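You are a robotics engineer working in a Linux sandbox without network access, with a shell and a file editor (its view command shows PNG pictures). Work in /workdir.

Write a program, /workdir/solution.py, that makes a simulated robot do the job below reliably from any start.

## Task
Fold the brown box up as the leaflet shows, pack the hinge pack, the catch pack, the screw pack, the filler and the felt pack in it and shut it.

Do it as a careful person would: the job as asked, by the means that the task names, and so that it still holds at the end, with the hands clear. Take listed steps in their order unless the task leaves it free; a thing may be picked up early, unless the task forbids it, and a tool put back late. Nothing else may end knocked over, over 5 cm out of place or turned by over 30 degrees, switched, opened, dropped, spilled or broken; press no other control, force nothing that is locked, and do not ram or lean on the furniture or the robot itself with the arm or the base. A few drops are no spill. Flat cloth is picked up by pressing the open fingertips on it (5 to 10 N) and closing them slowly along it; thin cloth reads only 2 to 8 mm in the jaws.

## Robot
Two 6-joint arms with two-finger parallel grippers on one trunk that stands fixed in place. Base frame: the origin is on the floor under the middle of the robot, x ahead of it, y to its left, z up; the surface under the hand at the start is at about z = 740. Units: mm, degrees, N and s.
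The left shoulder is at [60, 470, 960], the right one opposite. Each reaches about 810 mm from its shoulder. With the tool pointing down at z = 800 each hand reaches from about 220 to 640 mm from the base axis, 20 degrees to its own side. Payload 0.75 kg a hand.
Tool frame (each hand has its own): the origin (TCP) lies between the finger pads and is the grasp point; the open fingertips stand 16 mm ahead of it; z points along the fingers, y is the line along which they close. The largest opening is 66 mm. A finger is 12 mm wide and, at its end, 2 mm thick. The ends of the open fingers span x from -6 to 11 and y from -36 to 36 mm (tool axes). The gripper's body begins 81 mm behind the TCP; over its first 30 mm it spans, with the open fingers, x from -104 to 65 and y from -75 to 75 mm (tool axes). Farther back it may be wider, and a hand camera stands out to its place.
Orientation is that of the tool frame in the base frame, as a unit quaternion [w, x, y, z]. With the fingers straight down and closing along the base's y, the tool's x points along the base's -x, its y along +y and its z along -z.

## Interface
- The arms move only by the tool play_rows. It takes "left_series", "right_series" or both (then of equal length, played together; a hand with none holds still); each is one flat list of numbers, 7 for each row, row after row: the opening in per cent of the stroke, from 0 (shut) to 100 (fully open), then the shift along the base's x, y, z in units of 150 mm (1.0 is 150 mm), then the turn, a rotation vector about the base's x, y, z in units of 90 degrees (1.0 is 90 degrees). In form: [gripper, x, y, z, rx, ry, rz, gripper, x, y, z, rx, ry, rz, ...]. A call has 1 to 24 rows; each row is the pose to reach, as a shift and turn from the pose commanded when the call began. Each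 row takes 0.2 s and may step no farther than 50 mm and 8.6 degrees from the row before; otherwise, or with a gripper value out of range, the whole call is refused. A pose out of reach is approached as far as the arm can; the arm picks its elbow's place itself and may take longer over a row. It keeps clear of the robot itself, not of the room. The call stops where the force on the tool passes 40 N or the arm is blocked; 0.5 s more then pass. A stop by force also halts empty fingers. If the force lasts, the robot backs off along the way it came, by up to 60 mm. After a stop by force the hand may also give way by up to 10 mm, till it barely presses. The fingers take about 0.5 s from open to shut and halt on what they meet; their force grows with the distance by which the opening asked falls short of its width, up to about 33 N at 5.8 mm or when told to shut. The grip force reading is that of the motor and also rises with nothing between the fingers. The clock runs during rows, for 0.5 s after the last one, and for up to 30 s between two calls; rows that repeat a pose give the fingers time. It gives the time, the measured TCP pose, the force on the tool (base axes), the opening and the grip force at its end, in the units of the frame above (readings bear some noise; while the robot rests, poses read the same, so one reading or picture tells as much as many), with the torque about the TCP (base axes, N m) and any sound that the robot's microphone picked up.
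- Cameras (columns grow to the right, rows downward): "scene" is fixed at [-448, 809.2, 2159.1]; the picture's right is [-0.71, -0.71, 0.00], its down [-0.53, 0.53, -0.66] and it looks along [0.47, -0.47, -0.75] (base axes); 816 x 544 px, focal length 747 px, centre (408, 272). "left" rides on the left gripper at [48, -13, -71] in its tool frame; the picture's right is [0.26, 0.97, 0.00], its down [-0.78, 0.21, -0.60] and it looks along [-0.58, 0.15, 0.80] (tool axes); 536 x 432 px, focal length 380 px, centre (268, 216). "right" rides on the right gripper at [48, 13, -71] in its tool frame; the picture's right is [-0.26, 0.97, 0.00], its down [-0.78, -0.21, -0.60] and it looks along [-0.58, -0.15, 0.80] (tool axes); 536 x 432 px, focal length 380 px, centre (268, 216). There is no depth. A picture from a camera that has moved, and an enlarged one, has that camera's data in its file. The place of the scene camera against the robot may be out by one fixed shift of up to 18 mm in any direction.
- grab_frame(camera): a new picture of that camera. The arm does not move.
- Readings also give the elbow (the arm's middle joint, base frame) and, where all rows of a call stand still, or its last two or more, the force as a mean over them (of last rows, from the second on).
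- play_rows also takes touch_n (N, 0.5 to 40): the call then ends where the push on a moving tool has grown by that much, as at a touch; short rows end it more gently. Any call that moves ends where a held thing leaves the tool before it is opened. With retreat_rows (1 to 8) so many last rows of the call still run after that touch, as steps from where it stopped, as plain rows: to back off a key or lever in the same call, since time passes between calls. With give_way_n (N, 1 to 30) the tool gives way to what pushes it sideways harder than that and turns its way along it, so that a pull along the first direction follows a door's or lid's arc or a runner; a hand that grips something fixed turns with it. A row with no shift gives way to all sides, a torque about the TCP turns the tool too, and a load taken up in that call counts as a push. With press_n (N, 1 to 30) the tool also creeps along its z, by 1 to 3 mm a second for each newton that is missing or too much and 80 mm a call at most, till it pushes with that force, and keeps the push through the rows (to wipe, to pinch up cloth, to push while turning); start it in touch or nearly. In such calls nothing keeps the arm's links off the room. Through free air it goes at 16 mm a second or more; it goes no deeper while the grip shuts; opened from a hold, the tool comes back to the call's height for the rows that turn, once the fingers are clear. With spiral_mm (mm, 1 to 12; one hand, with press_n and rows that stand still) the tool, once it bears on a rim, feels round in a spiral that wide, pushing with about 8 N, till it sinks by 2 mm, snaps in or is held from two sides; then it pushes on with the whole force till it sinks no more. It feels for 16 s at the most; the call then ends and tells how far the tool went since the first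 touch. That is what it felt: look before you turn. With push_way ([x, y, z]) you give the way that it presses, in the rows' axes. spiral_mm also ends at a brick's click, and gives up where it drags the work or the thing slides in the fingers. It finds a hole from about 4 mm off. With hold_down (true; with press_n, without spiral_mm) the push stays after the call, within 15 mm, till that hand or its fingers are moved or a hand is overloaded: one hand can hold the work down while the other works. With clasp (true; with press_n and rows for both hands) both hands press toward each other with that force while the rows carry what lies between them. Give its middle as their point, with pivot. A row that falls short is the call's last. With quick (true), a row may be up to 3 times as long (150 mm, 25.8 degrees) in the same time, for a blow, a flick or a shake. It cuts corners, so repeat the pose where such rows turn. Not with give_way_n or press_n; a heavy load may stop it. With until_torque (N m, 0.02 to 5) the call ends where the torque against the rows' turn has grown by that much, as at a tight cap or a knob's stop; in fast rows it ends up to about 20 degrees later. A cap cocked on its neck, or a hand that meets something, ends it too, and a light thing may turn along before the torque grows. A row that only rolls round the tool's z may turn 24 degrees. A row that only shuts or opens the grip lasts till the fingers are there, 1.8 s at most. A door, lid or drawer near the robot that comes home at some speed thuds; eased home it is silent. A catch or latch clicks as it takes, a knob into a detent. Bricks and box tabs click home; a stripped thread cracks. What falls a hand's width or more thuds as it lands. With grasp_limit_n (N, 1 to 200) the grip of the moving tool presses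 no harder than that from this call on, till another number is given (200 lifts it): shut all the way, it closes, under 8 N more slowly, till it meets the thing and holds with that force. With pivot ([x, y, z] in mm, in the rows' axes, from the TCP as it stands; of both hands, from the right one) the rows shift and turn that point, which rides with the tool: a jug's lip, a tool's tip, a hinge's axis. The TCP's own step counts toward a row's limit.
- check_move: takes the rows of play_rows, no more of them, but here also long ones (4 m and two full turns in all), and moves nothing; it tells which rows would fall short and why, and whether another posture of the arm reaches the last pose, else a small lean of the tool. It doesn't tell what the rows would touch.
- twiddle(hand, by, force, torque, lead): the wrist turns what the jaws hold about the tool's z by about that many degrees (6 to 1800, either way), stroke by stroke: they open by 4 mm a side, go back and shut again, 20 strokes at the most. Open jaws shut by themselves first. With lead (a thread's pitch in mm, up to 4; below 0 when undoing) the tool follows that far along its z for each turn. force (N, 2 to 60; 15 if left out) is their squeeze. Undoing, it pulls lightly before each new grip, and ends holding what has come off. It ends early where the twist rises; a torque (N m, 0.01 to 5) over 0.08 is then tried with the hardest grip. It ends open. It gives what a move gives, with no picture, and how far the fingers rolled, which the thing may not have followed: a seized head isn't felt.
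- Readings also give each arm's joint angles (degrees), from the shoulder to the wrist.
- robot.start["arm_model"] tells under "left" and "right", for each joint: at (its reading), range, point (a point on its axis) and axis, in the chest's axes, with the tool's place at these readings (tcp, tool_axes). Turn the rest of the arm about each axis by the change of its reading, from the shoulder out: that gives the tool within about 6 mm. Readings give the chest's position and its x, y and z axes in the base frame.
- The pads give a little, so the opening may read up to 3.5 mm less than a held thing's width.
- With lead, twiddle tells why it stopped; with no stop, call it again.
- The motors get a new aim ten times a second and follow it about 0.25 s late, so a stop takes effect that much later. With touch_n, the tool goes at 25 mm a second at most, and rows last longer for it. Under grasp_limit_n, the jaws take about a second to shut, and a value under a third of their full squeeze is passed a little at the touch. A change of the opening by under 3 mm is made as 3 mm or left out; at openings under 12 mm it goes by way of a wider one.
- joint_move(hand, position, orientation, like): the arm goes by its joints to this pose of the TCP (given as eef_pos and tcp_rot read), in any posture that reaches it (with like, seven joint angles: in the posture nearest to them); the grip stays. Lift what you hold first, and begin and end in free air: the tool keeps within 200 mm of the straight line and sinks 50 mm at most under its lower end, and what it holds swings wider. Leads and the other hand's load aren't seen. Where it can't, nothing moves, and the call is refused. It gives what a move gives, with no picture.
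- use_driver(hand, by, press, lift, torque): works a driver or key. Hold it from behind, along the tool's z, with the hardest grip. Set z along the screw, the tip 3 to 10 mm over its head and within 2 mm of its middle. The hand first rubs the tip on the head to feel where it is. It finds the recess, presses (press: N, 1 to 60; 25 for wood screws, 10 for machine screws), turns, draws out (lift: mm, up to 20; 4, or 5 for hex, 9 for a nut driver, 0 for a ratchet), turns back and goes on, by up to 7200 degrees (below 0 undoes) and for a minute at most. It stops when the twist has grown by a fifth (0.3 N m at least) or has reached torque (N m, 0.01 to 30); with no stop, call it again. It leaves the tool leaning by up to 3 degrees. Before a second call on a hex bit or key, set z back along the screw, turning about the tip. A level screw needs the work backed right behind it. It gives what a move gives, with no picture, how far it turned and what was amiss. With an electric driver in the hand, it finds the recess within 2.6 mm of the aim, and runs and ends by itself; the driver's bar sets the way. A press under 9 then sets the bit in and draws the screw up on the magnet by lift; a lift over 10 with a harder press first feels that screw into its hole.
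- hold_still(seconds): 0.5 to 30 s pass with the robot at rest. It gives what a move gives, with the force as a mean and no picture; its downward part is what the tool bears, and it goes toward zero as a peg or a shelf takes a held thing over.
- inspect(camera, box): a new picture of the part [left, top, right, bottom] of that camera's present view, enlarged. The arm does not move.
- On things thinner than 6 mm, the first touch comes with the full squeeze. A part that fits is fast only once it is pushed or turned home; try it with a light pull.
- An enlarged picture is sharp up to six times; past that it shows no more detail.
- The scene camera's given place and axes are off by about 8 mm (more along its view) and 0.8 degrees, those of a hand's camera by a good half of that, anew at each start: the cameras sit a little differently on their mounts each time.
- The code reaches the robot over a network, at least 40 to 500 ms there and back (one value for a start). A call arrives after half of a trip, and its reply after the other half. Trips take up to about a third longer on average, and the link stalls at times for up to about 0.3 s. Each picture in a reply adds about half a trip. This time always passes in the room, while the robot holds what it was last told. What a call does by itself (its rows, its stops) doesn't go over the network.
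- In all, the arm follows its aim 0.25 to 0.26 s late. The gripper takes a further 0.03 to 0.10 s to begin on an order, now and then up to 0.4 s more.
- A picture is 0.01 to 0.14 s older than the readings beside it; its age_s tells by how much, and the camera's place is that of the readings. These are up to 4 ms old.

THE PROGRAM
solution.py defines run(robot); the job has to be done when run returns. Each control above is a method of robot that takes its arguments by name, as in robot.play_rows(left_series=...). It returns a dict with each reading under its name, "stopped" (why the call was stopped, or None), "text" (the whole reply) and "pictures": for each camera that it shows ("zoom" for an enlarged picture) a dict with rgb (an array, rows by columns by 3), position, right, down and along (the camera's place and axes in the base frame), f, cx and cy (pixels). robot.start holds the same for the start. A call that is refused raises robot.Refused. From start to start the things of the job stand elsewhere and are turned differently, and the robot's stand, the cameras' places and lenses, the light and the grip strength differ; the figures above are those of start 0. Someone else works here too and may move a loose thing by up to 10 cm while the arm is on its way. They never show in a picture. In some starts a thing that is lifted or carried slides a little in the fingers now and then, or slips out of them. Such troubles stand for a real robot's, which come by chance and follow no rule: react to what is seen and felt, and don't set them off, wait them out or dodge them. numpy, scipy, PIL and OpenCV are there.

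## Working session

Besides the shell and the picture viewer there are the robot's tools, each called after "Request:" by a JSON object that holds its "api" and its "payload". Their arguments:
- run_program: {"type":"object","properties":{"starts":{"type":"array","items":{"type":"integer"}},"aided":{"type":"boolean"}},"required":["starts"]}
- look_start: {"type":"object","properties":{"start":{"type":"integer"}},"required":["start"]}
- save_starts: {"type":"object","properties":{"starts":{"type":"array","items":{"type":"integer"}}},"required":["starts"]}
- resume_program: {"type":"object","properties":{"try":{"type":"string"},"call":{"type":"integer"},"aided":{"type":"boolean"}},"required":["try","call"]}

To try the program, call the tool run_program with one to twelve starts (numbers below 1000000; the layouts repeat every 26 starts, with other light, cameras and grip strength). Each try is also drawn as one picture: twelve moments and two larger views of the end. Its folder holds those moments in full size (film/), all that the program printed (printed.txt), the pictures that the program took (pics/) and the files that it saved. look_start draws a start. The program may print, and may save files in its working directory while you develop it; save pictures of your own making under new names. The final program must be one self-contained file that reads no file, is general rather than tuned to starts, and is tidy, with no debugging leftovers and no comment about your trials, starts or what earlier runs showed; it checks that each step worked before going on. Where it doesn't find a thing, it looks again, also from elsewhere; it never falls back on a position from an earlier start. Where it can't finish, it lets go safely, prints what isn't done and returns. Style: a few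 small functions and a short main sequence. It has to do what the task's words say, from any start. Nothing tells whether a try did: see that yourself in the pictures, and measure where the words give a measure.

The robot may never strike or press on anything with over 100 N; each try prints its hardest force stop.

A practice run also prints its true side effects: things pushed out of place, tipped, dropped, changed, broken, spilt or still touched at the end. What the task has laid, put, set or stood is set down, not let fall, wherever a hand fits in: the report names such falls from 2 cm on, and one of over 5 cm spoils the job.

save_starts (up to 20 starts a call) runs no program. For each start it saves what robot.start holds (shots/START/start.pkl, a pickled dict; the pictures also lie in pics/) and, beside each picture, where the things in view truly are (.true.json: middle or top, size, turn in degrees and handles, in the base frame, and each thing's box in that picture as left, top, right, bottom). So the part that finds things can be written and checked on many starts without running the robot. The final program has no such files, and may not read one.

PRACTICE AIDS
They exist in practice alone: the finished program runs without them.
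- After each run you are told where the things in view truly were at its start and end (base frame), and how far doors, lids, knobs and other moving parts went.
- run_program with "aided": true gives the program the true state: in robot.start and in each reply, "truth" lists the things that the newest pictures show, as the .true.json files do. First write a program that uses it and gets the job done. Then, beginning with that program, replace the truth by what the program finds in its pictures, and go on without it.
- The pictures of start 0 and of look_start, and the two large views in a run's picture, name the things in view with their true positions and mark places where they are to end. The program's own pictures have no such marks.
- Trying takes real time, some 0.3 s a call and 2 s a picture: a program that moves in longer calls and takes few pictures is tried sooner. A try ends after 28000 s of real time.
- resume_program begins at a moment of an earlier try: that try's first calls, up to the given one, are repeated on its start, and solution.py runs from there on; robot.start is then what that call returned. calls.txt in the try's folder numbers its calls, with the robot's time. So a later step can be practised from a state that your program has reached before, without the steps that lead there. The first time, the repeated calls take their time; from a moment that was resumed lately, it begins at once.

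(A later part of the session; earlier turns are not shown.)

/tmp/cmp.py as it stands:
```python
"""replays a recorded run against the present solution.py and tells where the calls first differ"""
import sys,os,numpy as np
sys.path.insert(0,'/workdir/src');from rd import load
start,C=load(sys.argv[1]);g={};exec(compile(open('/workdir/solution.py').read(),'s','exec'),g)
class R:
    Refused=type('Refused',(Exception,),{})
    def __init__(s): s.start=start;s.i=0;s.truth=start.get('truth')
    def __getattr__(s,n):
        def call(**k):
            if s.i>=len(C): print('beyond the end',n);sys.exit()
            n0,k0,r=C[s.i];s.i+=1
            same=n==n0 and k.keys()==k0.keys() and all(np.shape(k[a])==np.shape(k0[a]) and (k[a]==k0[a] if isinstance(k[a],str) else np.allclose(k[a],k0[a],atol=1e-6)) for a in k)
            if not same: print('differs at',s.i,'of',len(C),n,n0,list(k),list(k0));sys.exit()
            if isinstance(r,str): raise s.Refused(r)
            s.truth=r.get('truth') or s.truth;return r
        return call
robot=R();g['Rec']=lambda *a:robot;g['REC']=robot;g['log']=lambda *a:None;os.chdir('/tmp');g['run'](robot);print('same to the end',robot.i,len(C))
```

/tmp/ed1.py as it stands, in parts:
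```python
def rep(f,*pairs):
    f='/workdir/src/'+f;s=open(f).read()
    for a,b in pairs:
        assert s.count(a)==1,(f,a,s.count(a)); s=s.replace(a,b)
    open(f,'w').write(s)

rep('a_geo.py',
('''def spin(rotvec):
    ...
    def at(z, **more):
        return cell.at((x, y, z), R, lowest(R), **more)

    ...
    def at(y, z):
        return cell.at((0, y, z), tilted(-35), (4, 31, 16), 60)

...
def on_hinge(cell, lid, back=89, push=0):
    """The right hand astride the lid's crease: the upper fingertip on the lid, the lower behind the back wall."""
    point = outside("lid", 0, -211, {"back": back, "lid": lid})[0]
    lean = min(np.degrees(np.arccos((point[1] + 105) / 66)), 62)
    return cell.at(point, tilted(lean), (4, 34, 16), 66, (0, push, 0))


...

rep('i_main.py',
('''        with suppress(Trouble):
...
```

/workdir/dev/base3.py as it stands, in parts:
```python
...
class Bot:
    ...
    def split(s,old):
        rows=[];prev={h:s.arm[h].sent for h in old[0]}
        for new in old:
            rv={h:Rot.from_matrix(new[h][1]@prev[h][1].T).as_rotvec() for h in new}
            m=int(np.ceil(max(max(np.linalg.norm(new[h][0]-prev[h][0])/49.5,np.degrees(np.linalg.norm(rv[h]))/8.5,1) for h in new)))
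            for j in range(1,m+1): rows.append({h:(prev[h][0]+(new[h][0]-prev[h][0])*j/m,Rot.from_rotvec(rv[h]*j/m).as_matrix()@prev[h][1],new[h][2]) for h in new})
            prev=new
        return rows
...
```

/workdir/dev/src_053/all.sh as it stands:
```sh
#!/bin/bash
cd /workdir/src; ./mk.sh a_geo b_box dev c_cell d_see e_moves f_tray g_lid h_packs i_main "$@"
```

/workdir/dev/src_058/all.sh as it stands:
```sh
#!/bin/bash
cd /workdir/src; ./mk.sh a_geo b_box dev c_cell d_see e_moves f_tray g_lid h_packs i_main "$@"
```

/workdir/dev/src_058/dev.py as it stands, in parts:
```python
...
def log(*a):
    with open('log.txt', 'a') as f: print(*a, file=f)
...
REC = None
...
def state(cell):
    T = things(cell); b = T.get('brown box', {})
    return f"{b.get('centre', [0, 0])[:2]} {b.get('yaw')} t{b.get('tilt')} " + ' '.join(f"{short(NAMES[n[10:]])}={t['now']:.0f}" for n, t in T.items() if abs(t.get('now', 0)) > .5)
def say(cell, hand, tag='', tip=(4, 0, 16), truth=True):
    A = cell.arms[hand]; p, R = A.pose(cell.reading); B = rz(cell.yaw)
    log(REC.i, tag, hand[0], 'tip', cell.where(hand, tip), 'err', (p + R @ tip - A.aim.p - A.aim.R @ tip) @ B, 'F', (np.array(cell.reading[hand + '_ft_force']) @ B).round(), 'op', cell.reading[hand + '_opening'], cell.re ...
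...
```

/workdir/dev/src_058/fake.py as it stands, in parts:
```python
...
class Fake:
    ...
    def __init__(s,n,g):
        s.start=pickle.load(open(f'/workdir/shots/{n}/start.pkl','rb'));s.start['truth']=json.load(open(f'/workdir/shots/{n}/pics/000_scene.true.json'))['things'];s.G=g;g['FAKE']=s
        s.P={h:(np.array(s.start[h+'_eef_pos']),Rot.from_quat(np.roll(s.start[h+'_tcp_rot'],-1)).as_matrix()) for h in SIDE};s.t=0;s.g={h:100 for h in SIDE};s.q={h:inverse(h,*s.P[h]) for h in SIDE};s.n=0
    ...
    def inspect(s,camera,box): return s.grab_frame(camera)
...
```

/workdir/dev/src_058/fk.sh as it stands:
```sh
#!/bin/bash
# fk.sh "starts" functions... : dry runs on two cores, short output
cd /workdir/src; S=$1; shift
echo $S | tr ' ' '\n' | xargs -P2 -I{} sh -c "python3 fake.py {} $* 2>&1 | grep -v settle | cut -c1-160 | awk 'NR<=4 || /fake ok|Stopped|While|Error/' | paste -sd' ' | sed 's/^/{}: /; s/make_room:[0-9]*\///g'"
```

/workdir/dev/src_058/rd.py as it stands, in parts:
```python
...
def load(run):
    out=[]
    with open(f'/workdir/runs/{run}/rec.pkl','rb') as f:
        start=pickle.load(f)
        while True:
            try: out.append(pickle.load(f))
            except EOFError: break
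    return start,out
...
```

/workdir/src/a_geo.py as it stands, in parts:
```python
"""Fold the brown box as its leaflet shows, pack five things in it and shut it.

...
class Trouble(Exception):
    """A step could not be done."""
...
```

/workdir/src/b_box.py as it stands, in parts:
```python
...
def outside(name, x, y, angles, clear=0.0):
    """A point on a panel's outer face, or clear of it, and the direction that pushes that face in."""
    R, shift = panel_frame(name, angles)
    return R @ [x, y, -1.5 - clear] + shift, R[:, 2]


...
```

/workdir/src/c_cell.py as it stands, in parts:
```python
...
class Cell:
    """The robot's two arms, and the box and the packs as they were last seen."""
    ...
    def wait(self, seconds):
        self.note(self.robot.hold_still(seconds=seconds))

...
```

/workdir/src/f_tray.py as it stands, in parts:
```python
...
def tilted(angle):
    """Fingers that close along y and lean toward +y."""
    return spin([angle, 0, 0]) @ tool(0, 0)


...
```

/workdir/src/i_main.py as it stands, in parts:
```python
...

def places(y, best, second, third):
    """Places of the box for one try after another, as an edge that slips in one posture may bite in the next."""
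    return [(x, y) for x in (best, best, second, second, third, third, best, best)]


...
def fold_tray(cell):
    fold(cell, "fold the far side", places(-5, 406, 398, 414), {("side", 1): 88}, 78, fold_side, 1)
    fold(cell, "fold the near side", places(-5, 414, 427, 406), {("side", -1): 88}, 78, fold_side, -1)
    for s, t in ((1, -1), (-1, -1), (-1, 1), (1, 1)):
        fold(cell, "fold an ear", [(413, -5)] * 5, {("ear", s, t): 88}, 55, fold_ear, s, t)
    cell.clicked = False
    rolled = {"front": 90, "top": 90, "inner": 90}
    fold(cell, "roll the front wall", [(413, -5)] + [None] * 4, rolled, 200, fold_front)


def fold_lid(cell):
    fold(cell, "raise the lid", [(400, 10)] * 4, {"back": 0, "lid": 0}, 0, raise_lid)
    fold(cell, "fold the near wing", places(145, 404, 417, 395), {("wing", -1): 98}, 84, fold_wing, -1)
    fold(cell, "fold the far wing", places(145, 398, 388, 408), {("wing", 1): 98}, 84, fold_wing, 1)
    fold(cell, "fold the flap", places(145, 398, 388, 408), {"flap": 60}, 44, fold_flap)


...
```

```bash
cd /workdir/src; python3 - <<'E'
exec(open('/tmp/ed1.py').read().split("rep('a_geo.py'")[0])
rep('i_main.py',
('''def places(y, best, second, third):
    """Places of the box for one try after another, as an edge that slips in one posture may bite in the next."""
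    return [(x, y) for x in (best, best, second, second, third, third, best, best)]
''','''def places(y, *xs):
    """Places of the box for one try after another, as a pad that slips in one posture may bite in the next."""
    return [(x, y) for x in 2 * xs for _ in range(2)]
'''),('places(-5, 406, 398, 414)','places(-5, 406, 398)'),
('"fold the far wing", places(145, 398, 388, 408)','"fold the far wing", places(145, 398, 388)'),
('"fold the flap", places(145, 398, 388, 408)','"fold the flap", places(145, 398, 408)'))
import json
M={}
for n in range(20):
    T={t['name']:t for t in json.load(open(f'/workdir/shots/{n}/pics/000_scene.true.json'))['things']}
    M[n]=T['brown box']['centre'][:2]
open('t9.py','w').write(f'''LAYOUTS = {M}
# layout: faults as (function on the stack, the how-manieth move in it)
FAULTS = {{0: [('tuck_flap', 5)], 1: [('swing_lid_up', 16)], 2: [('tuck_flap', 1)], 4: [('outside', 0)], 5: [('tuck_flap', 8)], 9: [('outside', 0)],
          11: [('raise_lid', 21), ('tip_lid_over', 5)], 15: [('press_tabs', 6), ('tuck_flap', 4)], 16: [('roll_front', 3)], 17: [('raise_lid', 14)], 18: [('close_roll', 2)]}}
import inspect
run0, move0, tuck0 = run, Cell.move, tuck_flap
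def run(robot):
    c = next(t for t in robot.start['truth'] if t['name'] == 'brown box')['centre'][:2]
    n = min(LAYOUTS, key=lambda n: np.hypot(*np.subtract(LAYOUTS[n], c)))
    global ARMED; ARMED = dict(FAULTS.get(n, [])); log('layout', n, ARMED)
    run0(robot)
def move(cell, *a, **k):
    for f in [f.function for f in inspect.stack(0)]:
        if f in ARMED:
            ARMED[f] -= 1
            if ARMED[f] == 0: del ARMED[f]; log(REC.i, 'INJECT', f, state(cell)); raise Trouble('injected')
    move0(cell, *a, **k)
Cell.move = move
def tuck_flap(cell):
    if 'outside' not in ARMED: return tuck0(cell)
    del ARMED['outside']; log(REC.i, 'INJECT flap outside')
    def corner(lid, lean, gap=45, down=0, push=0, inset=43):
        point = outside("lid", 0, inset - 347.8, {{"back": 89, "lid": lid}})[0]
        return cell.at(point, tilted(-lean), (4, -gap / 2 - 1, 16), gap, (0, -push, -down))
    cell.move(12, free=True, left=[cell.at((0, 150, 46), tilted(-55)), cell.at((0, 150, 180), tilted(-25), gap=45), corner(48, 0, inset=12)])
    cell.move(6, left=[corner(66, 0, down=1, inset=30)])
    cell.move(6, left=[corner(82, 5, 66, 2)] * 2, right=[on_hinge(cell, 65, push=1)])
    say(cell, 'left', 'let go', (4, -34, 16))
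    cell.move(5, left=[corner(91, 5, 66, 5)])
    cell.wait(10)
    say(cell, 'left', 'home', (4, -34, 16))
''')
open('t10.py','w').write('''def places(y, *xs): return [(xs[1], y)]
''')
E
./all.sh t10; ./fk.sh "1" fold_side fold_wing fold_flap press_rim; python3 fake.py 1 fold_side fold_wing fold_flap press_rim | cut -c1-170 | head -30;  ./all.sh t9; for n in 0 1 4 11 15 16 17 18; do rm -f /tmp/fk/log.txt; python3 fake.py $n none | tail -3 | cut -c1-150; grep -B1 INJECT /tmp/fk/log.txt | cut -c1-70; done
```

```text
1: 420 try_to:1426/fold_wing:1157/hold:778 {'l joints': 7} 424 try_to:1426/fold_wing:1157/hold:780 {'l joints': 5} 425 try_to:1426/fold_wing:1157/hold:781/bear:475 {'l joints': 5} 426 try_to:1426/fold_wing:1157/hold:781/bear:475 {'l joints': 5} fake ok 1344.8 678
420 try_to:1426/fold_wing:1157/hold:778 {'l joints': 7}
421 try_to:1426/fold_wing:1157/hold:779/settle:464 {'l joints': 7}
422 try_to:1426/fold_wing:1157/hold:779/settle:464 {'l joints': 7}
423 try_to:1426/fold_wing:1157/hold:779/settle:464 {'l joints': 7}
424 try_to:1426/fold_wing:1157/hold:780 {'l joints': 5}
425 try_to:1426/fold_wing:1157/hold:781/bear:475 {'l joints': 5}
426 try_to:1426/fold_wing:1157/hold:781/bear:475 {'l joints': 5}
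428 crease_up:855/pry:821 {'l joints': 5}
429 pry:823/follow:827 {'l joints': 5}
430 crease_up:859/drop:831 {'l joints': 5}
431 crease_up:855/pry:821 {'l joints': 5}
432 pry:823/follow:827 {'l joints': 5}
433 crease_up:859/drop:831 {'l joints': 5}
434 crease_up:855/pry:821 {'l joints': 5}
435 pry:823/follow:827 {'l joints': 5}
436 crease_up:859/drop:831 {'l joints': 5}
437 crease_up:855/pry:821 {'l joints': 5}
438 pry:823/follow:827 {'l joints': 5}
439 crease_up:859/drop:831 {'l joints': 5}
440 fold_wing:1159/bend_over:835 {'l joints': 5}
441 fold_wing:1159/bend_over:836 {'l joints': 5}
442 fold_wing:1159/bend_over:842 {'l joints': 5}
444 fold_wing:1159/bend_over:845 {'l joints': 5}
445 fold_wing:1159/bend_over:845 {'l joints': 5}
446 fold_wing:1159/bend_over:845 {'l joints': 5}
447 fold_wing:1159/bend_over:845 {'l joints': 5}
448 fold_wing:1159/bend_over:845 {'l joints': 5}
449 fold_wing:1159/bend_over:845 {'l joints': 5}
450 fold_wing:1159/bend_over:846 {'l joints': 5}
452 try_to:1426/fold_wing:1160/rise:492 {'l joints': 5}
While trying to shut the box: injected
fake ok 1469.0000000000002 718
662 on lid l tip [ -0.4  44.8 125. ] err [-0.4 -0.   0. ] F [ 1.  0. -
662 INJECT tuck_flap [432.0, -39.0] 22.0 t0 
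While trying to shut the box: injected
fake ok 1349.5000000000002 673
610 stroke r tip [   0.1 -190.5  193.2] err [ 0.1 -0.3  1.3] F [-1. -0
610 INJECT swing_lid_up [407.0, 13.0] 170.0 t0 
fake ok 1290.7000000000005 641
620 astride 65 r tip [ -1.  -78.2  60.4] err [-1.   1.3  0.3] F [0. 1.
620 INJECT flap outside
While trying to raise the lid: injected
While trying to shut the box: injected
fake ok 1424.5000000000002 711
362 up 55 r tip [   2.4 -257.9  223.3] err [ 2.4 -1.5  5.3] F [-0.  1.
362 INJECT raise_lid [449.0, -15.0] -163.0 t0 
--
648 astride r tip [  -0.3 -106.6   79.2] err [-0.3 -0.4 -0.5] F [-0.  
648 INJECT tip_lid_over [449.0, -15.0] -163.0 t0 
While trying to shut the box: injected
JOINTS 632 left [51.3 34.9 39.1 -0.4 96.7 51.3] None
fake ok 1383.1999999999991 684
274 upright l tip [ 0.8 97.  13.7] err [ 0.8 -1.   3.7] F [ 0. -0.  0.
279 INJECT press_tabs [371.0, -41.0] -166.0 t0 
--
629 over l tip [  0.8  29.8 177.7] err [ 0.8  0.7 -1.6] F [ 0. -0.  0.
629 INJECT tuck_flap [371.0, -41.0] -166.0 t0 
While trying to roll the front wall: injected
fake ok 1357.8999999999999 665
278 roll 50 l tip [-4.7 93.6 65. ] err [-4.7 -2.5 -3.9] F [ 1. -0.  0.
278 INJECT roll_front [412.0, 122.0] 154.0 t0 
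While trying to raise the lid: injected
fake ok 1356.4999999999995 671
353 hold l tip [-18.   -3.7 -46. ] err [-18.   21.3 -49. ] F [ 0. -0. 
353 INJECT raise_lid [394.0, 137.0] 157.0 t0 
While trying to roll the front wall: injected
fake ok 1364.2 686
309 roll 150 l tip [-1.5 95.8 11.5] err [-1.5  1.5 -3.4] F [ 0. -0.  0
310 INJECT close_roll [457.0, 59.0] 161.0 t0 
```

```bash
cd /workdir/src; python3 - <<'E'
exec(open('/tmp/ed1.py').read().split("rep('a_geo.py'")[0])
rep('i_main.py',
('return [(x, y) for x in 2 * xs for _ in range(2)]','return [(xs[k // 2 % len(xs)], y) for k in range(8)]'),
('places(145, 398, 388), {("wing", 1)','places(145, 398, 403), {("wing", 1)'))
rep('t9.py',("for f in [f.function for f in inspect.stack(0)]:\n        if f in ARMED:","S = [f.function for f in inspect.stack(0)]\n    for f in S:\n        if f in ARMED and not {'bear', 'settle'} & set(S):"),
("('swing_lid_up', 16)","('swing_lid_up', 17)"),("('raise_lid', 14)","('raise_lid', 16)"),("('press_tabs', 6)","('press_tabs', 5)"))
E
./all.sh t9; for n in 0 1 2 5 11 15 17 ; do rm -f /tmp/fk/log.txt; python3 fake.py $n none | tail -1 | cut -c1-150; grep -B1 INJECT /tmp/fk/log.txt | cut -c1-40; done
```

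```text
fake ok 1469.0000000000002 718
662 on lid l tip [ -0.4  44.8 125. ] err
662 INJECT tuck_flap [432.0, -39.0] 22.0
fake ok 1351.0000000000005 674
611 stroke r tip [   0.  -152.7  158.6] 
611 INJECT swing_lid_up [407.0, 13.0] 17
fake ok 1368.7000000000003 681
625 astride 65 r tip [ -1.  -78.2  60.4]
625 INJECT tuck_flap [468.0, 38.0] 156.0
fake ok 1378.2999999999997 681
625 flap 67 l tip [ -1.1  39.  123.1] er
625 INJECT tuck_flap [412.0, 92.0] 176.0
fake ok 1427.5000000000002 713
364 up 80 r tip [   0.7 -147.8  269. ] e
364 INJECT raise_lid [449.0, -15.0] -163
--
650 astride r tip [  -0.3 -106.6   79.2]
650 INJECT tip_lid_over [449.0, -15.0] -
fake ok 1384.999999999999 686
274 upright l tip [ 0.8 97.  13.7] err [
281 INJECT press_tabs [371.0, -41.0] -16
--
631 over l tip [  0.8  29.8 177.7] err [
631 INJECT tuck_flap [371.0, -41.0] -166
fake ok 1360.6999999999998 675
357 up 28 r tip [   2.8 -341.8  126.7] e
357 INJECT raise_lid [394.0, 137.0] 157.
```

```bash
cd /workdir/src; sed -i "s/    for f in S:/    for f in set(S):/" t9.py; ./all.sh t9; for n in 0 5 15; do rm -f /tmp/fk/log.txt; python3 fake.py $n none | tail -1 | cut -c1-150; grep -B1 INJECT /tmp/fk/log.txt | cut -c1-40; done; mkdir -p ../dev/src_060; cp *.py ../dev/src_060/
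```

```text
fake ok 1471.2 720
664 flap 68 l tip [ -1.8  33.7 119.4] er
664 INJECT tuck_flap [432.0, -39.0] 22.0
fake ok 1384.0999999999997 685
629 flap 82 l tip [-1.7 39.8 83.1] err [
629 INJECT tuck_flap [412.0, 92.0] 176.0
fake ok 1391.099999999999 689
274 upright l tip [ 0.8 97.  13.7] err [
281 INJECT press_tabs [371.0, -41.0] -16
--
633 flap 67 l tip [ -1.2  38.9 123.1] er
633 INJECT tuck_flap [371.0, -41.0] -166
```

Request:
{"api": "run_program", "payload": {"starts": [52,53,54,56,57,61,63,67,68,69,70,81], "aided": true}}

```text
start 52: the program ran to its end; ended at 1636 s after 887 calls; force stops 0; side effects: none; picture: runs/060_start52/film.png
truly, at the start (base frame, mm): brown box middle [432.0, -39.0, 741.0], turned 22.0 degrees; hinge pack middle [407.0, 461.0, 750.0], turned 33.0 degrees; brown box inside top [432.0, -38.0, 743.0], turned 22.0 degrees; catch pack middle [476.0, -358.0, 750.0], turned 123.0 degrees; screw pack middle [516.0, 342.0, 750.0], turned 31.0 degrees; filler middle [407.0, -471.0, 750.0], turned -64.0 degrees; felt pack middle [344.0, -310.0, 749.0], turned 24.0 degrees; brown box left front ear middle [360.0, -205.0, 741.0], turned to -0.0 degrees (shut 90.0, open 0.0); brown box wall top middle [491.0, -186.0, 741.0], turned to -0.0 degrees (shut 90.0, open 0.0); brown box inner wall middle [501.0, -214.0, 741.0], turned to -0.0 degrees (shut 90.0, open 0.0); brown box front wall middle [480.0, -159.0, 741.0], turned to -0.0 degrees (shut 90.0, open 0.0); brown box lid middle [340.0, 194.0, 741.0], turned to -0.0 degrees (shut 90.0, open 0.0); brown box back wall middle [385.0, 80.0, 741.0], turned to -0.0 degrees (shut 90.0, open 0.0); brown box left lid wing middle [229.0, 154.0, 741.0], turned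 to 0.0 degrees (shut 90.0, open 0.0); brown box left back ear middle [266.0, 32.0, 741.0], turned to 0.0 degrees (shut 90.0, open 0.0); brown box left side middle [313.0, -86.0, 741.0], turned to 0.0 degrees (shut 90.0, open 0.0)
truly, at the end (base frame, mm): brown box wall top middle [398.0, -118.0, 795.0], turned to 89.6 degrees (shut 90.0, open 0.0); brown box front wall middle [398.0, -121.0, 768.0], turned to 89.5 degrees (shut 90.0, open 0.0); brown box inner wall middle [398.0, -114.0, 768.0], turned to 90.9 degrees (shut 90.0, open 0.0); brown box lid flap middle [398.0, -111.0, 766.0], turned to 85.7 degrees (shut 90.0, open 0.0); brown box back wall middle [399.0, 83.0, 768.0], turned to 89.0 degrees (shut 90.0, open 0.0); brown box lid middle [398.0, -13.0, 791.0], turned to 92.9 degrees (shut 90.0, open 0.0); brown box right side middle [500.0, -20.0, 768.0], turned to 89.8 degrees (shut 90.0, open 0.0); brown box left lid wing middle [303.0, -16.0, 770.0], turned to 96.0 degrees (shut 90.0, open 0.0); brown box left side middle [296.0, -19.0, 768.0], turned to 89.5 degrees (shut 90.0, open 0.0)
truly, parts that move: brown box left front ear turns from 90 (shut) to 0 (open) degrees: -0 at the start, -39.4 to 142.8 on the way, 89.6 at the end; brown box wall top turns from 90 (shut) to 0 (open) degrees: -0 at the start, -0.3 to 98.2 on the way, 89.6 at the end; brown box inner wall turns from 90 (shut) to 0 (open) degrees: -0 at the start, -0 to 109.4 on the way, 90.9 at the end; brown box front wall turns from 90 (shut) to 0 (open) degrees: -0 at the start, -0 to 90.5 on the way, 89.5 at the end; brown box lid turns from 90 (shut) to 0 (open) degrees: -0 at the start, -2.5 to 92.9 on the way, 92.9 at the end; brown box back wall turns from 90 (shut)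 to 0 (open) degrees: -0 at the start, -0.4 to 90.5 on the way, 89 at the end; brown box left lid wing turns from 90 (shut) to 0 (open) degrees: 0 at the start, 0 to 161.2 on the way, 96 at the end; brown box left back ear turns from 90 (shut) to 0 (open) degrees: 0 at the start, -39.4 to 150.1 on the way, 89.5 at the end
While trying to pack the filler: stopped in row 5 (right hand): the held thing left the tool; the commanded pose is now the measured one
While trying to shut the box: injected

start 53: the program ran to its end; ended at 1467 s after 770 calls; force stops 0; side effects: none; picture: runs/060_start53/film.png
truly, at the start (base frame, mm): brown box middle [407.0, 13.0, 741.0], turned 170.0 degrees; hinge pack middle [354.0, 287.0, 750.0], turned 129.0 degrees; brown box inside top [407.0, 11.0, 743.0], turned 170.0 degrees; catch pack middle [364.0, -474.0, 750.0], turned -135.0 degrees; screw pack middle [477.0, 304.0, 750.0], turned -156.0 degrees; filler middle [455.0, -459.0, 750.0], turned 169.0 degrees; felt pack middle [325.0, -393.0, 749.0], turned 177.0 degrees; brown box right side middle [281.0, 36.0, 741.0], turned to 0.0 degrees (shut 90.0, open 0.0); brown box front wall middle [430.0, 139.0, 741.0], turned to -0.0 degrees (shut 90.0, open 0.0); brown box right front ear middle [304.0, 162.0, 741.0], turned to -0.0 degrees (shut 90.0, open 0.0); brown box wall top middle [436.0, 169.0, 741.0], turned to -0.0 degrees (shut 90.0, open 0.0); brown box lid flap middle [340.0, -350.0, 741.0], turned to 0.0 degrees (shut 90.0, open 0.0); brown box back wall middle [384.0, -113.0, 741.0], turned to -0.0 degrees (shut 90.0, open 0.0); brown box right back ear middle [258.0, -89.0, 741.0], turned to 0.0 degrees (shut 90.0, open 0.0);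 brown box inner wall middle [441.0, 197.0, 741.0], turned to -0.0 degrees (shut 90.0, open 0.0); brown box left lid wing middle [477.0, -259.0, 741.0], turned to 0.0 degrees (shut 90.0, open 0.0)
truly, at the end (base frame, mm): brown box wall top middle [389.0, 91.0, 795.0], turned to 89.7 degrees (shut 90.0, open 0.0); brown box back wall middle [392.0, -110.0, 768.0], turned to 87.8 degrees (shut 90.0, open 0.0); brown box front wall middle [389.0, 94.0, 768.0], turned to 89.5 degrees (shut 90.0, open 0.0); brown box inner wall middle [389.0, 88.0, 768.0], turned to 90.8 degrees (shut 90.0, open 0.0); brown box lid middle [391.0, -15.0, 791.0], turned to 94.2 degrees (shut 90.0, open 0.0); brown box right lid wing middle [296.0, -13.0, 770.0], turned to 96.0 degrees (shut 90.0, open 0.0); brown box right side middle [289.0, -9.0, 768.0], turned to 89.6 degrees (shut 90.0, open 0.0); brown box left side middle [492.0, -6.0, 768.0], turned to 89.6 degrees (shut 90.0, open 0.0)
truly, parts that move: brown box right side turns from 90 (shut) to 0 (open) degrees: 0 at the start, 0 to 151.9 on the way, 89.6 at the end; brown box front wall turns from 90 (shut) to 0 (open) degrees: -0 at the start, -0 to 90.5 on the way, 89.5 at the end; brown box right front ear turns from 90 (shut) to 0 (open) degrees: -0 at the start, -48.8 to 147.5 on the way, 89.6 at the end; brown box wall top turns from 90 (shut) to 0 (open) degrees: -0 at the start, -0.4 to 98.1 on the way, 89.7 at the end; brown box lid flap turns from 90 (shut) to 0 (open) degrees: 0 at the start, -9.5 to 109.4 on the way, 84.2 at the end; brown box back wall turns from 90 (shut) to 0 (open) degrees: -0 at the start, -0.4 to 90.5 on the way, 87.8 at the end; brown box right back ear turns from 90 (shut) to 0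 (open) degrees: 0 at the start, -48.7 to 143.9 on the way, 89.5 at the end; brown box inner wall turns from 90 (shut) to 0 (open) degrees: -0 at the start, -0 to 111.1 on the way, 90.8 at the end
While trying to shut the box: injected

start 54: the program ran to its end; ended at 1521 s after 847 calls; force stops 0; side effects: none; picture: runs/060_start54/film.png
truly, at the start (base frame, mm): brown box middle [468.0, 38.0, 741.0], turned 156.0 degrees; hinge pack middle [289.0, 433.0, 750.0], turned 8.0 degrees; brown box inside top [467.0, 36.0, 743.0], turned 156.0 degrees; catch pack middle [321.0, -406.0, 750.0], turned 109.0 degrees; screw pack middle [565.0, 418.0, 750.0], turned -169.0 degrees; filler middle [578.0, -290.0, 750.0], turned -135.0 degrees; felt pack middle [665.0, -335.0, 749.0], turned -153.0 degrees; brown box lid middle [364.0, -191.0, 741.0], turned to 0.0 degrees (shut 90.0, open 0.0); brown box right lid wing middle [255.0, -145.0, 741.0], turned to 0.0 degrees (shut 90.0, open 0.0); brown box lid flap middle [315.0, -299.0, 741.0], turned to 0.0 degrees (shut 90.0, open 0.0); brown box right side middle [351.0, 91.0, 741.0], turned to 0.0 degrees (shut 90.0, open 0.0); brown box back wall middle [415.0, -79.0, 741.0], turned to -0.0 degrees (shut 90.0, open 0.0); brown box right back ear middle [299.0, -25.0, 741.0], turned to 0.0 degrees (shut 90.0, open 0.0); brown box left lid wing middle [470.0, -243.0, 741.0], turned to 0.0 degrees (shut 90.0, open 0.0); brown box right front ear middle [404.0, 207.0, 741.0], turned to -0.0 degrees (shut 90.0, open 0.0); brown box left back ear middle [532.0, -131.0, 741.0], turned to 0.0 degrees (shut 90.0, open 0.0)
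truly, at the end (base frame, mm): brown box wall top middle [393.0, 104.0, 795.0], turned to 89.7 degrees (shut 90.0, open 0.0); brown box front wall middle [393.0, 107.0, 768.0], turned to 89.5 degrees (shut 90.0, open 0.0); brown box back wall middle [396.0, -97.0, 768.0], turned to 87.8 degrees (shut 90.0, open 0.0); brown box inner wall middle [394.0, 101.0, 768.0], turned to 90.8 degrees (shut 90.0, open 0.0); brown box lid middle [395.0, -2.0, 791.0], turned to 94.2 degrees (shut 90.0, open 0.0); brown box left lid wing middle [489.0, 3.0, 770.0], turned to 97.7 degrees (shut 90.0, open 0.0); brown box left side middle [497.0, 7.0, 768.0], turned to 89.6 degrees (shut 90.0, open 0.0); brown box right lid wing middle [300.0, 0.0, 770.0], turned to 96.1 degrees (shut 90.0, open 0.0); brown box right side middle [293.0, 4.0, 768.0], turned to 89.6 degrees (shut 90.0, open 0.0)
truly, parts that move: brown box lid turns from 90 (shut) to 0 (open) degrees: 0 at the start, -2.5 to 94.2 on the way, 94.2 at the end; brown box right lid wing turns from 90 (shut) to 0 (open) degrees: 0 at the start, 0 to 162.5 on the way, 96.1 at the end; brown box lid flap turns from 90 (shut) to 0 (open) degrees: 0 at the start, -8.9 to 105.9 on the way, 84.2 at the end; brown box right side turns from 90 (shut) to 0 (open) degrees: 0 at the start, 0 to 150.7 on the way, 89.6 at the end; brown box back wall turns from 90 (shut) to 0 (open) degrees: -0 at the start, -0.6 to 90.5 on the way, 87.8 at the end; brown box right back ear turns from 90 (shut) to 0 (open) degrees: 0 at the start, -44.2 to 146 on the way, 89.5 at the end; brown box left lid wing turns from 90 (shut) to 0 (open) degrees: 0 at the start, 0 to 165 on the way, 97.7 at the end; brown box right front ear turns from 90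 (shut) to 0 (open) degrees: -0 at the start, -44.2 to 141.2 on the way, 89.6 at the end
While trying to move the filler aside: the filler is not between the fingers
While trying to shut the box: injected

start 56: the program ran to its end; ended at 2275 s after 1014 calls; force stops 0; side effects: none; picture: runs/060_start56/film.png
truly, at the start (base frame, mm): brown box middle [494.0, 23.0, 741.0], turned 178.0 degrees; hinge pack middle [683.0, 285.0, 750.0], turned -14.0 degrees; brown box inside top [494.0, 21.0, 743.0], turned 178.0 degrees; catch pack middle [459.0, -490.0, 750.0], turned -93.0 degrees; screw pack middle [433.0, 388.0, 750.0], turned 15.0 degrees; filler middle [365.0, -443.0, 750.0], turned 84.0 degrees; felt pack middle [325.0, -356.0, 749.0], turned 35.0 degrees; brown box right lid wing middle [367.0, -227.0, 741.0], turned to 0.0 degrees (shut 90.0, open 0.0); brown box lid middle [485.0, -228.0, 741.0], turned to 0.0 degrees (shut 90.0, open 0.0); brown box right back ear middle [361.0, -99.0, 741.0], turned to 0.0 degrees (shut 90.0, open 0.0); brown box back wall middle [489.0, -105.0, 741.0], turned to -0.0 degrees (shut 90.0, open 0.0); brown box right side middle [366.0, 28.0, 741.0], turned to 0.0 degrees (shut 90.0, open 0.0); brown box right front ear middle [371.0, 155.0, 741.0], turned to -0.0 degrees (shut 90.0, open 0.0); brown box lid flap middle [480.0, -346.0, 741.0], turned to 0.0 degrees (shut 90.0, open 0.0); brown box left lid wing middle [602.0, -236.0, 741.0], turned to 0.0 degrees (shut 90.0, open 0.0); brown box front wall middle [499.0, 151.0, 741.0], turned to -0.0 degrees (shut 90.0, open 0.0)
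truly, at the end (base frame, mm): brown box middle [400.0, 19.0, 741.0], turned -179.0 degrees; hinge pack middle [438.0, 58.0, 753.0], turned 1.0 degrees; brown box inside top [400.0, 18.0, 743.0], turned -179.0 degrees; catch pack middle [450.0, -19.0, 753.0], turned -90.0 degrees; screw pack middle [349.0, 62.0, 753.0], turned 0.0 degrees; filler middle [400.0, -27.0, 753.0], turned 99.0 degrees; felt pack middle [341.0, 4.0, 752.0], turned 90.0 degrees; brown box lid flap middle [399.0, 85.0, 912.0], turned to 40.5 degrees (shut 90.0, open 0.0); brown box wall top middle [399.0, 118.0, 795.0], turned to 86.3 degrees (shut 90.0, open 0.0); brown box front wall middle [399.0, 121.0, 768.0], turned to 89.5 degrees (shut 90.0, open 0.0); brown box lid middle [400.0, -13.0, 854.0], turned to 59.6 degrees (shut 90.0, open 0.0); brown box back wall middle [401.0, -86.0, 768.0], turned to 82.3 degrees (shut 90.0, open 0.0); brown box right back ear middle [329.0, -80.0, 768.0], turned to 89.1 degrees (shut 90.0, open 0.0); brown box left back ear middle [474.0, -78.0, 768.0], turned to 89.1 degrees (shut 90.0, open 0.0); brown box right lid wing middle [306.0, 1.0, 840.0], turned to 98.0 degrees (shut 90.0, open 0.0); brown box left lid wing middle [494.0, 3.0, 840.0], turned to 99.0 degrees (shut 90.0, open 0.0)
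truly, parts that move: brown box right lid wing turns from 90 (shut) to 0 (open) degrees: 0 at the start, 0 to 164.7 on the way, 98 at the end; brown box lid turns from 90 (shut) to 0 (open) degrees: 0 at the start, -2.3 to 90.4 on the way, 59.6 at the end; brown box right back ear turns from 90 (shut) to 0 (open) degrees: 0 at the start, -38.5 to 150.8 on the way, 89.1 at the end; brown box back wall turns from 90 (shut) to 0 (open) degrees: -0 at the start, -0.3 to 90.5 on the way, 82.3 at the end; brown box right side turns from 90 (shut) to 0 (open) degrees: 0 at the start, 0 to 149.2 on the way, 89.1 at the end; brown box right front ear turns from 90 (shut) to 0 (open) degrees: -0 at the start, -38.6 to 138.7 on the way, 89.6 at the end; brown box lid flap turns from 90 (shut) to 0 (open) degrees: 0 at the start, -8.4 to 105.9 on the way, 40.5 at the end; brown box left lid wing turns from 90 (shut) to 0 (open) degrees: 0 at the start, 0 to 166.7 on the way, 99 at the end
Stopped: could not shut the box. Not done: shut the box

start 57: the program ran to its end; ended at 1694 s after 909 calls; force stops 1, the hardest at 44 N; side effects: none; picture: runs/060_start57/film.png
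truly, at the start (base frame, mm): brown box middle [412.0, 92.0, 741.0], turned 176.0 degrees; hinge pack middle [317.0, 453.0, 750.0], turned -11.0 degrees; catch pack middle [334.0, -372.0, 750.0], turned 124.0 degrees; screw pack middle [498.0, 400.0, 750.0], turned 179.0 degrees; filler middle [540.0, -317.0, 750.0], turned 50.0 degrees; felt pack middle [433.0, -365.0, 749.0], turned -45.0 degrees; brown box lid middle [396.0, -159.0, 741.0], turned to 0.0 degrees (shut 90.0, open 0.0); brown box right lid wing middle [278.0, -155.0, 741.0], turned to 0.0 degrees (shut 90.0, open 0.0); brown box lid flap middle [389.0, -277.0, 741.0], turned to 0.0 degrees (shut 90.0, open 0.0); brown box wall top middle [421.0, 250.0, 741.0], turned to -0.0 degrees (shut 90.0, open 0.0); brown box front wall middle [420.0, 220.0, 741.0], turned to -0.0 degrees (shut 90.0, open 0.0); brown box inner wall middle [423.0, 279.0, 741.0], turned to 0.0 degrees (shut 90.0, open 0.0); brown box left lid wing middle [514.0, -170.0, 741.0], turned to 0.0 degrees (shut 90.0, open 0.0); brown box back wall middle [404.0, -36.0, 741.0], turned to -0.0 degrees (shut 90.0, open 0.0); brown box right front ear middle [292.0, 227.0, 741.0], turned to -0.0 degrees (shut 90.0, open 0.0); brown box left front ear middle [547.0, 211.0, 741.0], turned to -0.0 degrees (shut 90.0, open 0.0)
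truly, at the end (base frame, mm): brown box wall top middle [409.0, 110.0, 795.0], turned to 89.5 degrees (shut 90.0, open 0.0); brown box front wall middle [409.0, 114.0, 768.0], turned to 89.5 degrees (shut 90.0, open 0.0); brown box inner wall middle [409.0, 107.0, 768.0], turned to 91.0 degrees (shut 90.0, open 0.0); brown box back wall middle [415.0, -90.0, 768.0], turned to 88.6 degrees (shut 90.0, open 0.0); brown box lid middle [412.0, 6.0, 791.0], turned to 93.3 degrees (shut 90.0, open 0.0); brown box left lid wing middle [506.0, 11.0, 770.0], turned to 98.9 degrees (shut 90.0, open 0.0); brown box left side middle [514.0, 15.0, 768.0], turned to 89.5 degrees (shut 90.0, open 0.0); brown box right lid wing middle [318.0, 6.0, 770.0], turned to 96.4 degrees (shut 90.0, open 0.0); brown box right side middle [310.0, 9.0, 768.0], turned to 89.5 degrees (shut 90.0, open 0.0)
truly, parts that move: brown box lid turns from 90 (shut) to 0 (open) degrees: 0 at the start, -2.5 to 93.3 on the way, 93.3 at the end; brown box right lid wing turns from 90 (shut) to 0 (open) degrees: 0 at the start, 0 to 162 on the way, 96.4 at the end; brown box lid flap turns from 90 (shut) to 0 (open) degrees: 0 at the start, -8.9 to 117.5 on the way, 85.2 at the end; brown box wall top turns from 90 (shut) to 0 (open) degrees: -0 at the start, -0.5 to 97.7 on the way, 89.5 at the end; brown box front wall turns from 90 (shut) to 0 (open) degrees: -0 at the start, -0 to 90.5 on the way, 89.5 at the end; brown box inner wall turns from 90 (shut) to 0 (open) degrees: 0 at the start, -0.6 to 110 on the way, 91 at the end; brown box left lid wing turns from 90 (shut) to 0 (open) degrees: 0 at the start, 0 to 165.9 on the way, 98.9 at the end; brown box back wall turns from 90 (shut) to 0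 (open) degrees: -0 at the start, -0.4 to 90.5 on the way, 88.6 at the end
While trying to roll the front wall: a hand could not get where it was sent
While trying to fold the near wing: stopped in row 10 (right hand): the force on the tool passed its limit at 44 N (the readings are from after the stop); the commanded pose is now the measured one
While trying to pack the felt pack: the felt pack is not between the fingers
While trying to shut the box: injected

start 61: the program ran to its end; ended at 2261 s after 1033 calls; force stops 0; side effects: none; picture: runs/060_start61/film.png
truly, at the start (base frame, mm): brown box middle [398.0, 173.0, 741.0], turned -171.0 degrees; hinge pack middle [340.0, 488.0, 750.0], turned -141.0 degrees; brown box inside top [398.0, 171.0, 743.0], turned -171.0 degrees; catch pack middle [657.0, -233.0, 750.0], turned 179.0 degrees; screw pack middle [578.0, 438.0, 750.0], turned -103.0 degrees; filler middle [637.0, -309.0, 750.0], turned -81.0 degrees; felt pack middle [285.0, -221.0, 749.0], turned 53.0 degrees; brown box front wall middle [377.0, 300.0, 741.0], turned to -0.0 degrees (shut 90.0, open 0.0); brown box wall top middle [372.0, 329.0, 741.0], turned to -0.0 degrees (shut 90.0, open 0.0); brown box left side middle [525.0, 194.0, 741.0], turned to 0.0 degrees (shut 90.0, open 0.0); brown box inner wall middle [368.0, 358.0, 741.0], turned to 0.0 degrees (shut 90.0, open 0.0); brown box left front ear middle [504.0, 320.0, 741.0], turned to -0.0 degrees (shut 90.0, open 0.0); brown box right side middle [272.0, 152.0, 741.0], turned to 0.0 degrees (shut 90.0, open 0.0); brown box right front ear middle [251.0, 278.0, 741.0], turned to -0.0 degrees (shut 90.0, open 0.0); brown box back wall middle [419.0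, 46.0, 741.0], turned to -0.0 degrees (shut 90.0, open 0.0); brown box left back ear middle [545.0, 68.0, 741.0], turned to 0.0 degrees (shut 90.0, open 0.0)
truly, at the end (base frame, mm): brown box middle [393.0, 9.0, 741.0], turned -179.0 degrees; hinge pack middle [428.0, 51.0, 753.0], turned 180.0 degrees; brown box inside top [393.0, 7.0, 743.0], turned -179.0 degrees; catch pack middle [443.0, -29.0, 753.0], turned -88.0 degrees; screw pack middle [340.0, 49.0, 753.0], turned 4.0 degrees; filler middle [391.0, -36.0, 753.0], turned -27.0 degrees; felt pack middle [335.0, -4.0, 752.0], turned 93.0 degrees; brown box lid flap middle [391.0, 79.0, 906.0], turned to 39.0 degrees (shut 90.0, open 0.0); brown box wall top middle [390.0, 107.0, 795.0], turned to 83.7 degrees (shut 90.0, open 0.0); brown box front wall middle [390.0, 111.0, 768.0], turned to 89.5 degrees (shut 90.0, open 0.0); brown box inner wall middle [390.0, 104.0, 769.0], turned to 95.5 degrees (shut 90.0, open 0.0); brown box back wall middle [395.0, -96.0, 768.0], turned to 82.8 degrees (shut 90.0, open 0.0); brown box lid middle [394.0, -21.0, 851.0], turned to 61.2 degrees (shut 90.0, open 0.0); brown box right back ear middle [323.0, -92.0, 768.0], turned to 89.1 degrees (shut 90.0, open 0.0); brown box left back ear middle [467.0, -88.0, 768.0], turned to 89.2 degrees (shut 90.0, open 0.0); brown box right lid wing middle [298.0, -8.0, 836.0], turned to 93.8 degrees (shut 90.0, open 0.0)
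truly, parts that move: brown box front wall turns from 90 (shut) to 0 (open) degrees: -0 at the start, -0 to 90.5 on the way, 89.5 at the end; brown box wall top turns from 90 (shut) to 0 (open) degrees: -0 at the start, -0.3 to 98.2 on the way, 83.7 at the end; brown box left side turns from 90 (shut) to 0 (open) degrees: 0 at the start, 0 to 160.3 on the way, 89.9 at the end; brown box inner wall turns from 90 (shut) to 0 (open) degrees: 0 at the start, 0 to 110.6 on the way, 95.5 at the end; brown box left front ear turns from 90 (shut) to 0 (open) degrees: -0 at the start, -76.1 to 146.6 on the way, 89.6 at the end; brown box right side turns from 90 (shut) to 0 (open) degrees: 0 at the start, 0 to 152.6 on the way, 89.2 at the end; brown box right front ear turns from 90 (shut) to 0 (open) degrees: -0 at the start, -51 to 150.4 on the way, 89.6 at the end; brown box back wall turns from 90 (shut) to 0 (open) degrees: -0 at the start, -0.9 to 90.5 on the way, 82.8 at the end
Stopped: could not shut the box. Not done: shut the box

start 63: the program ran to its end; ended at 1141 s after 619 calls; force stops 1, the hardest at 40 N; side effects: none; picture: runs/060_start63/film.png
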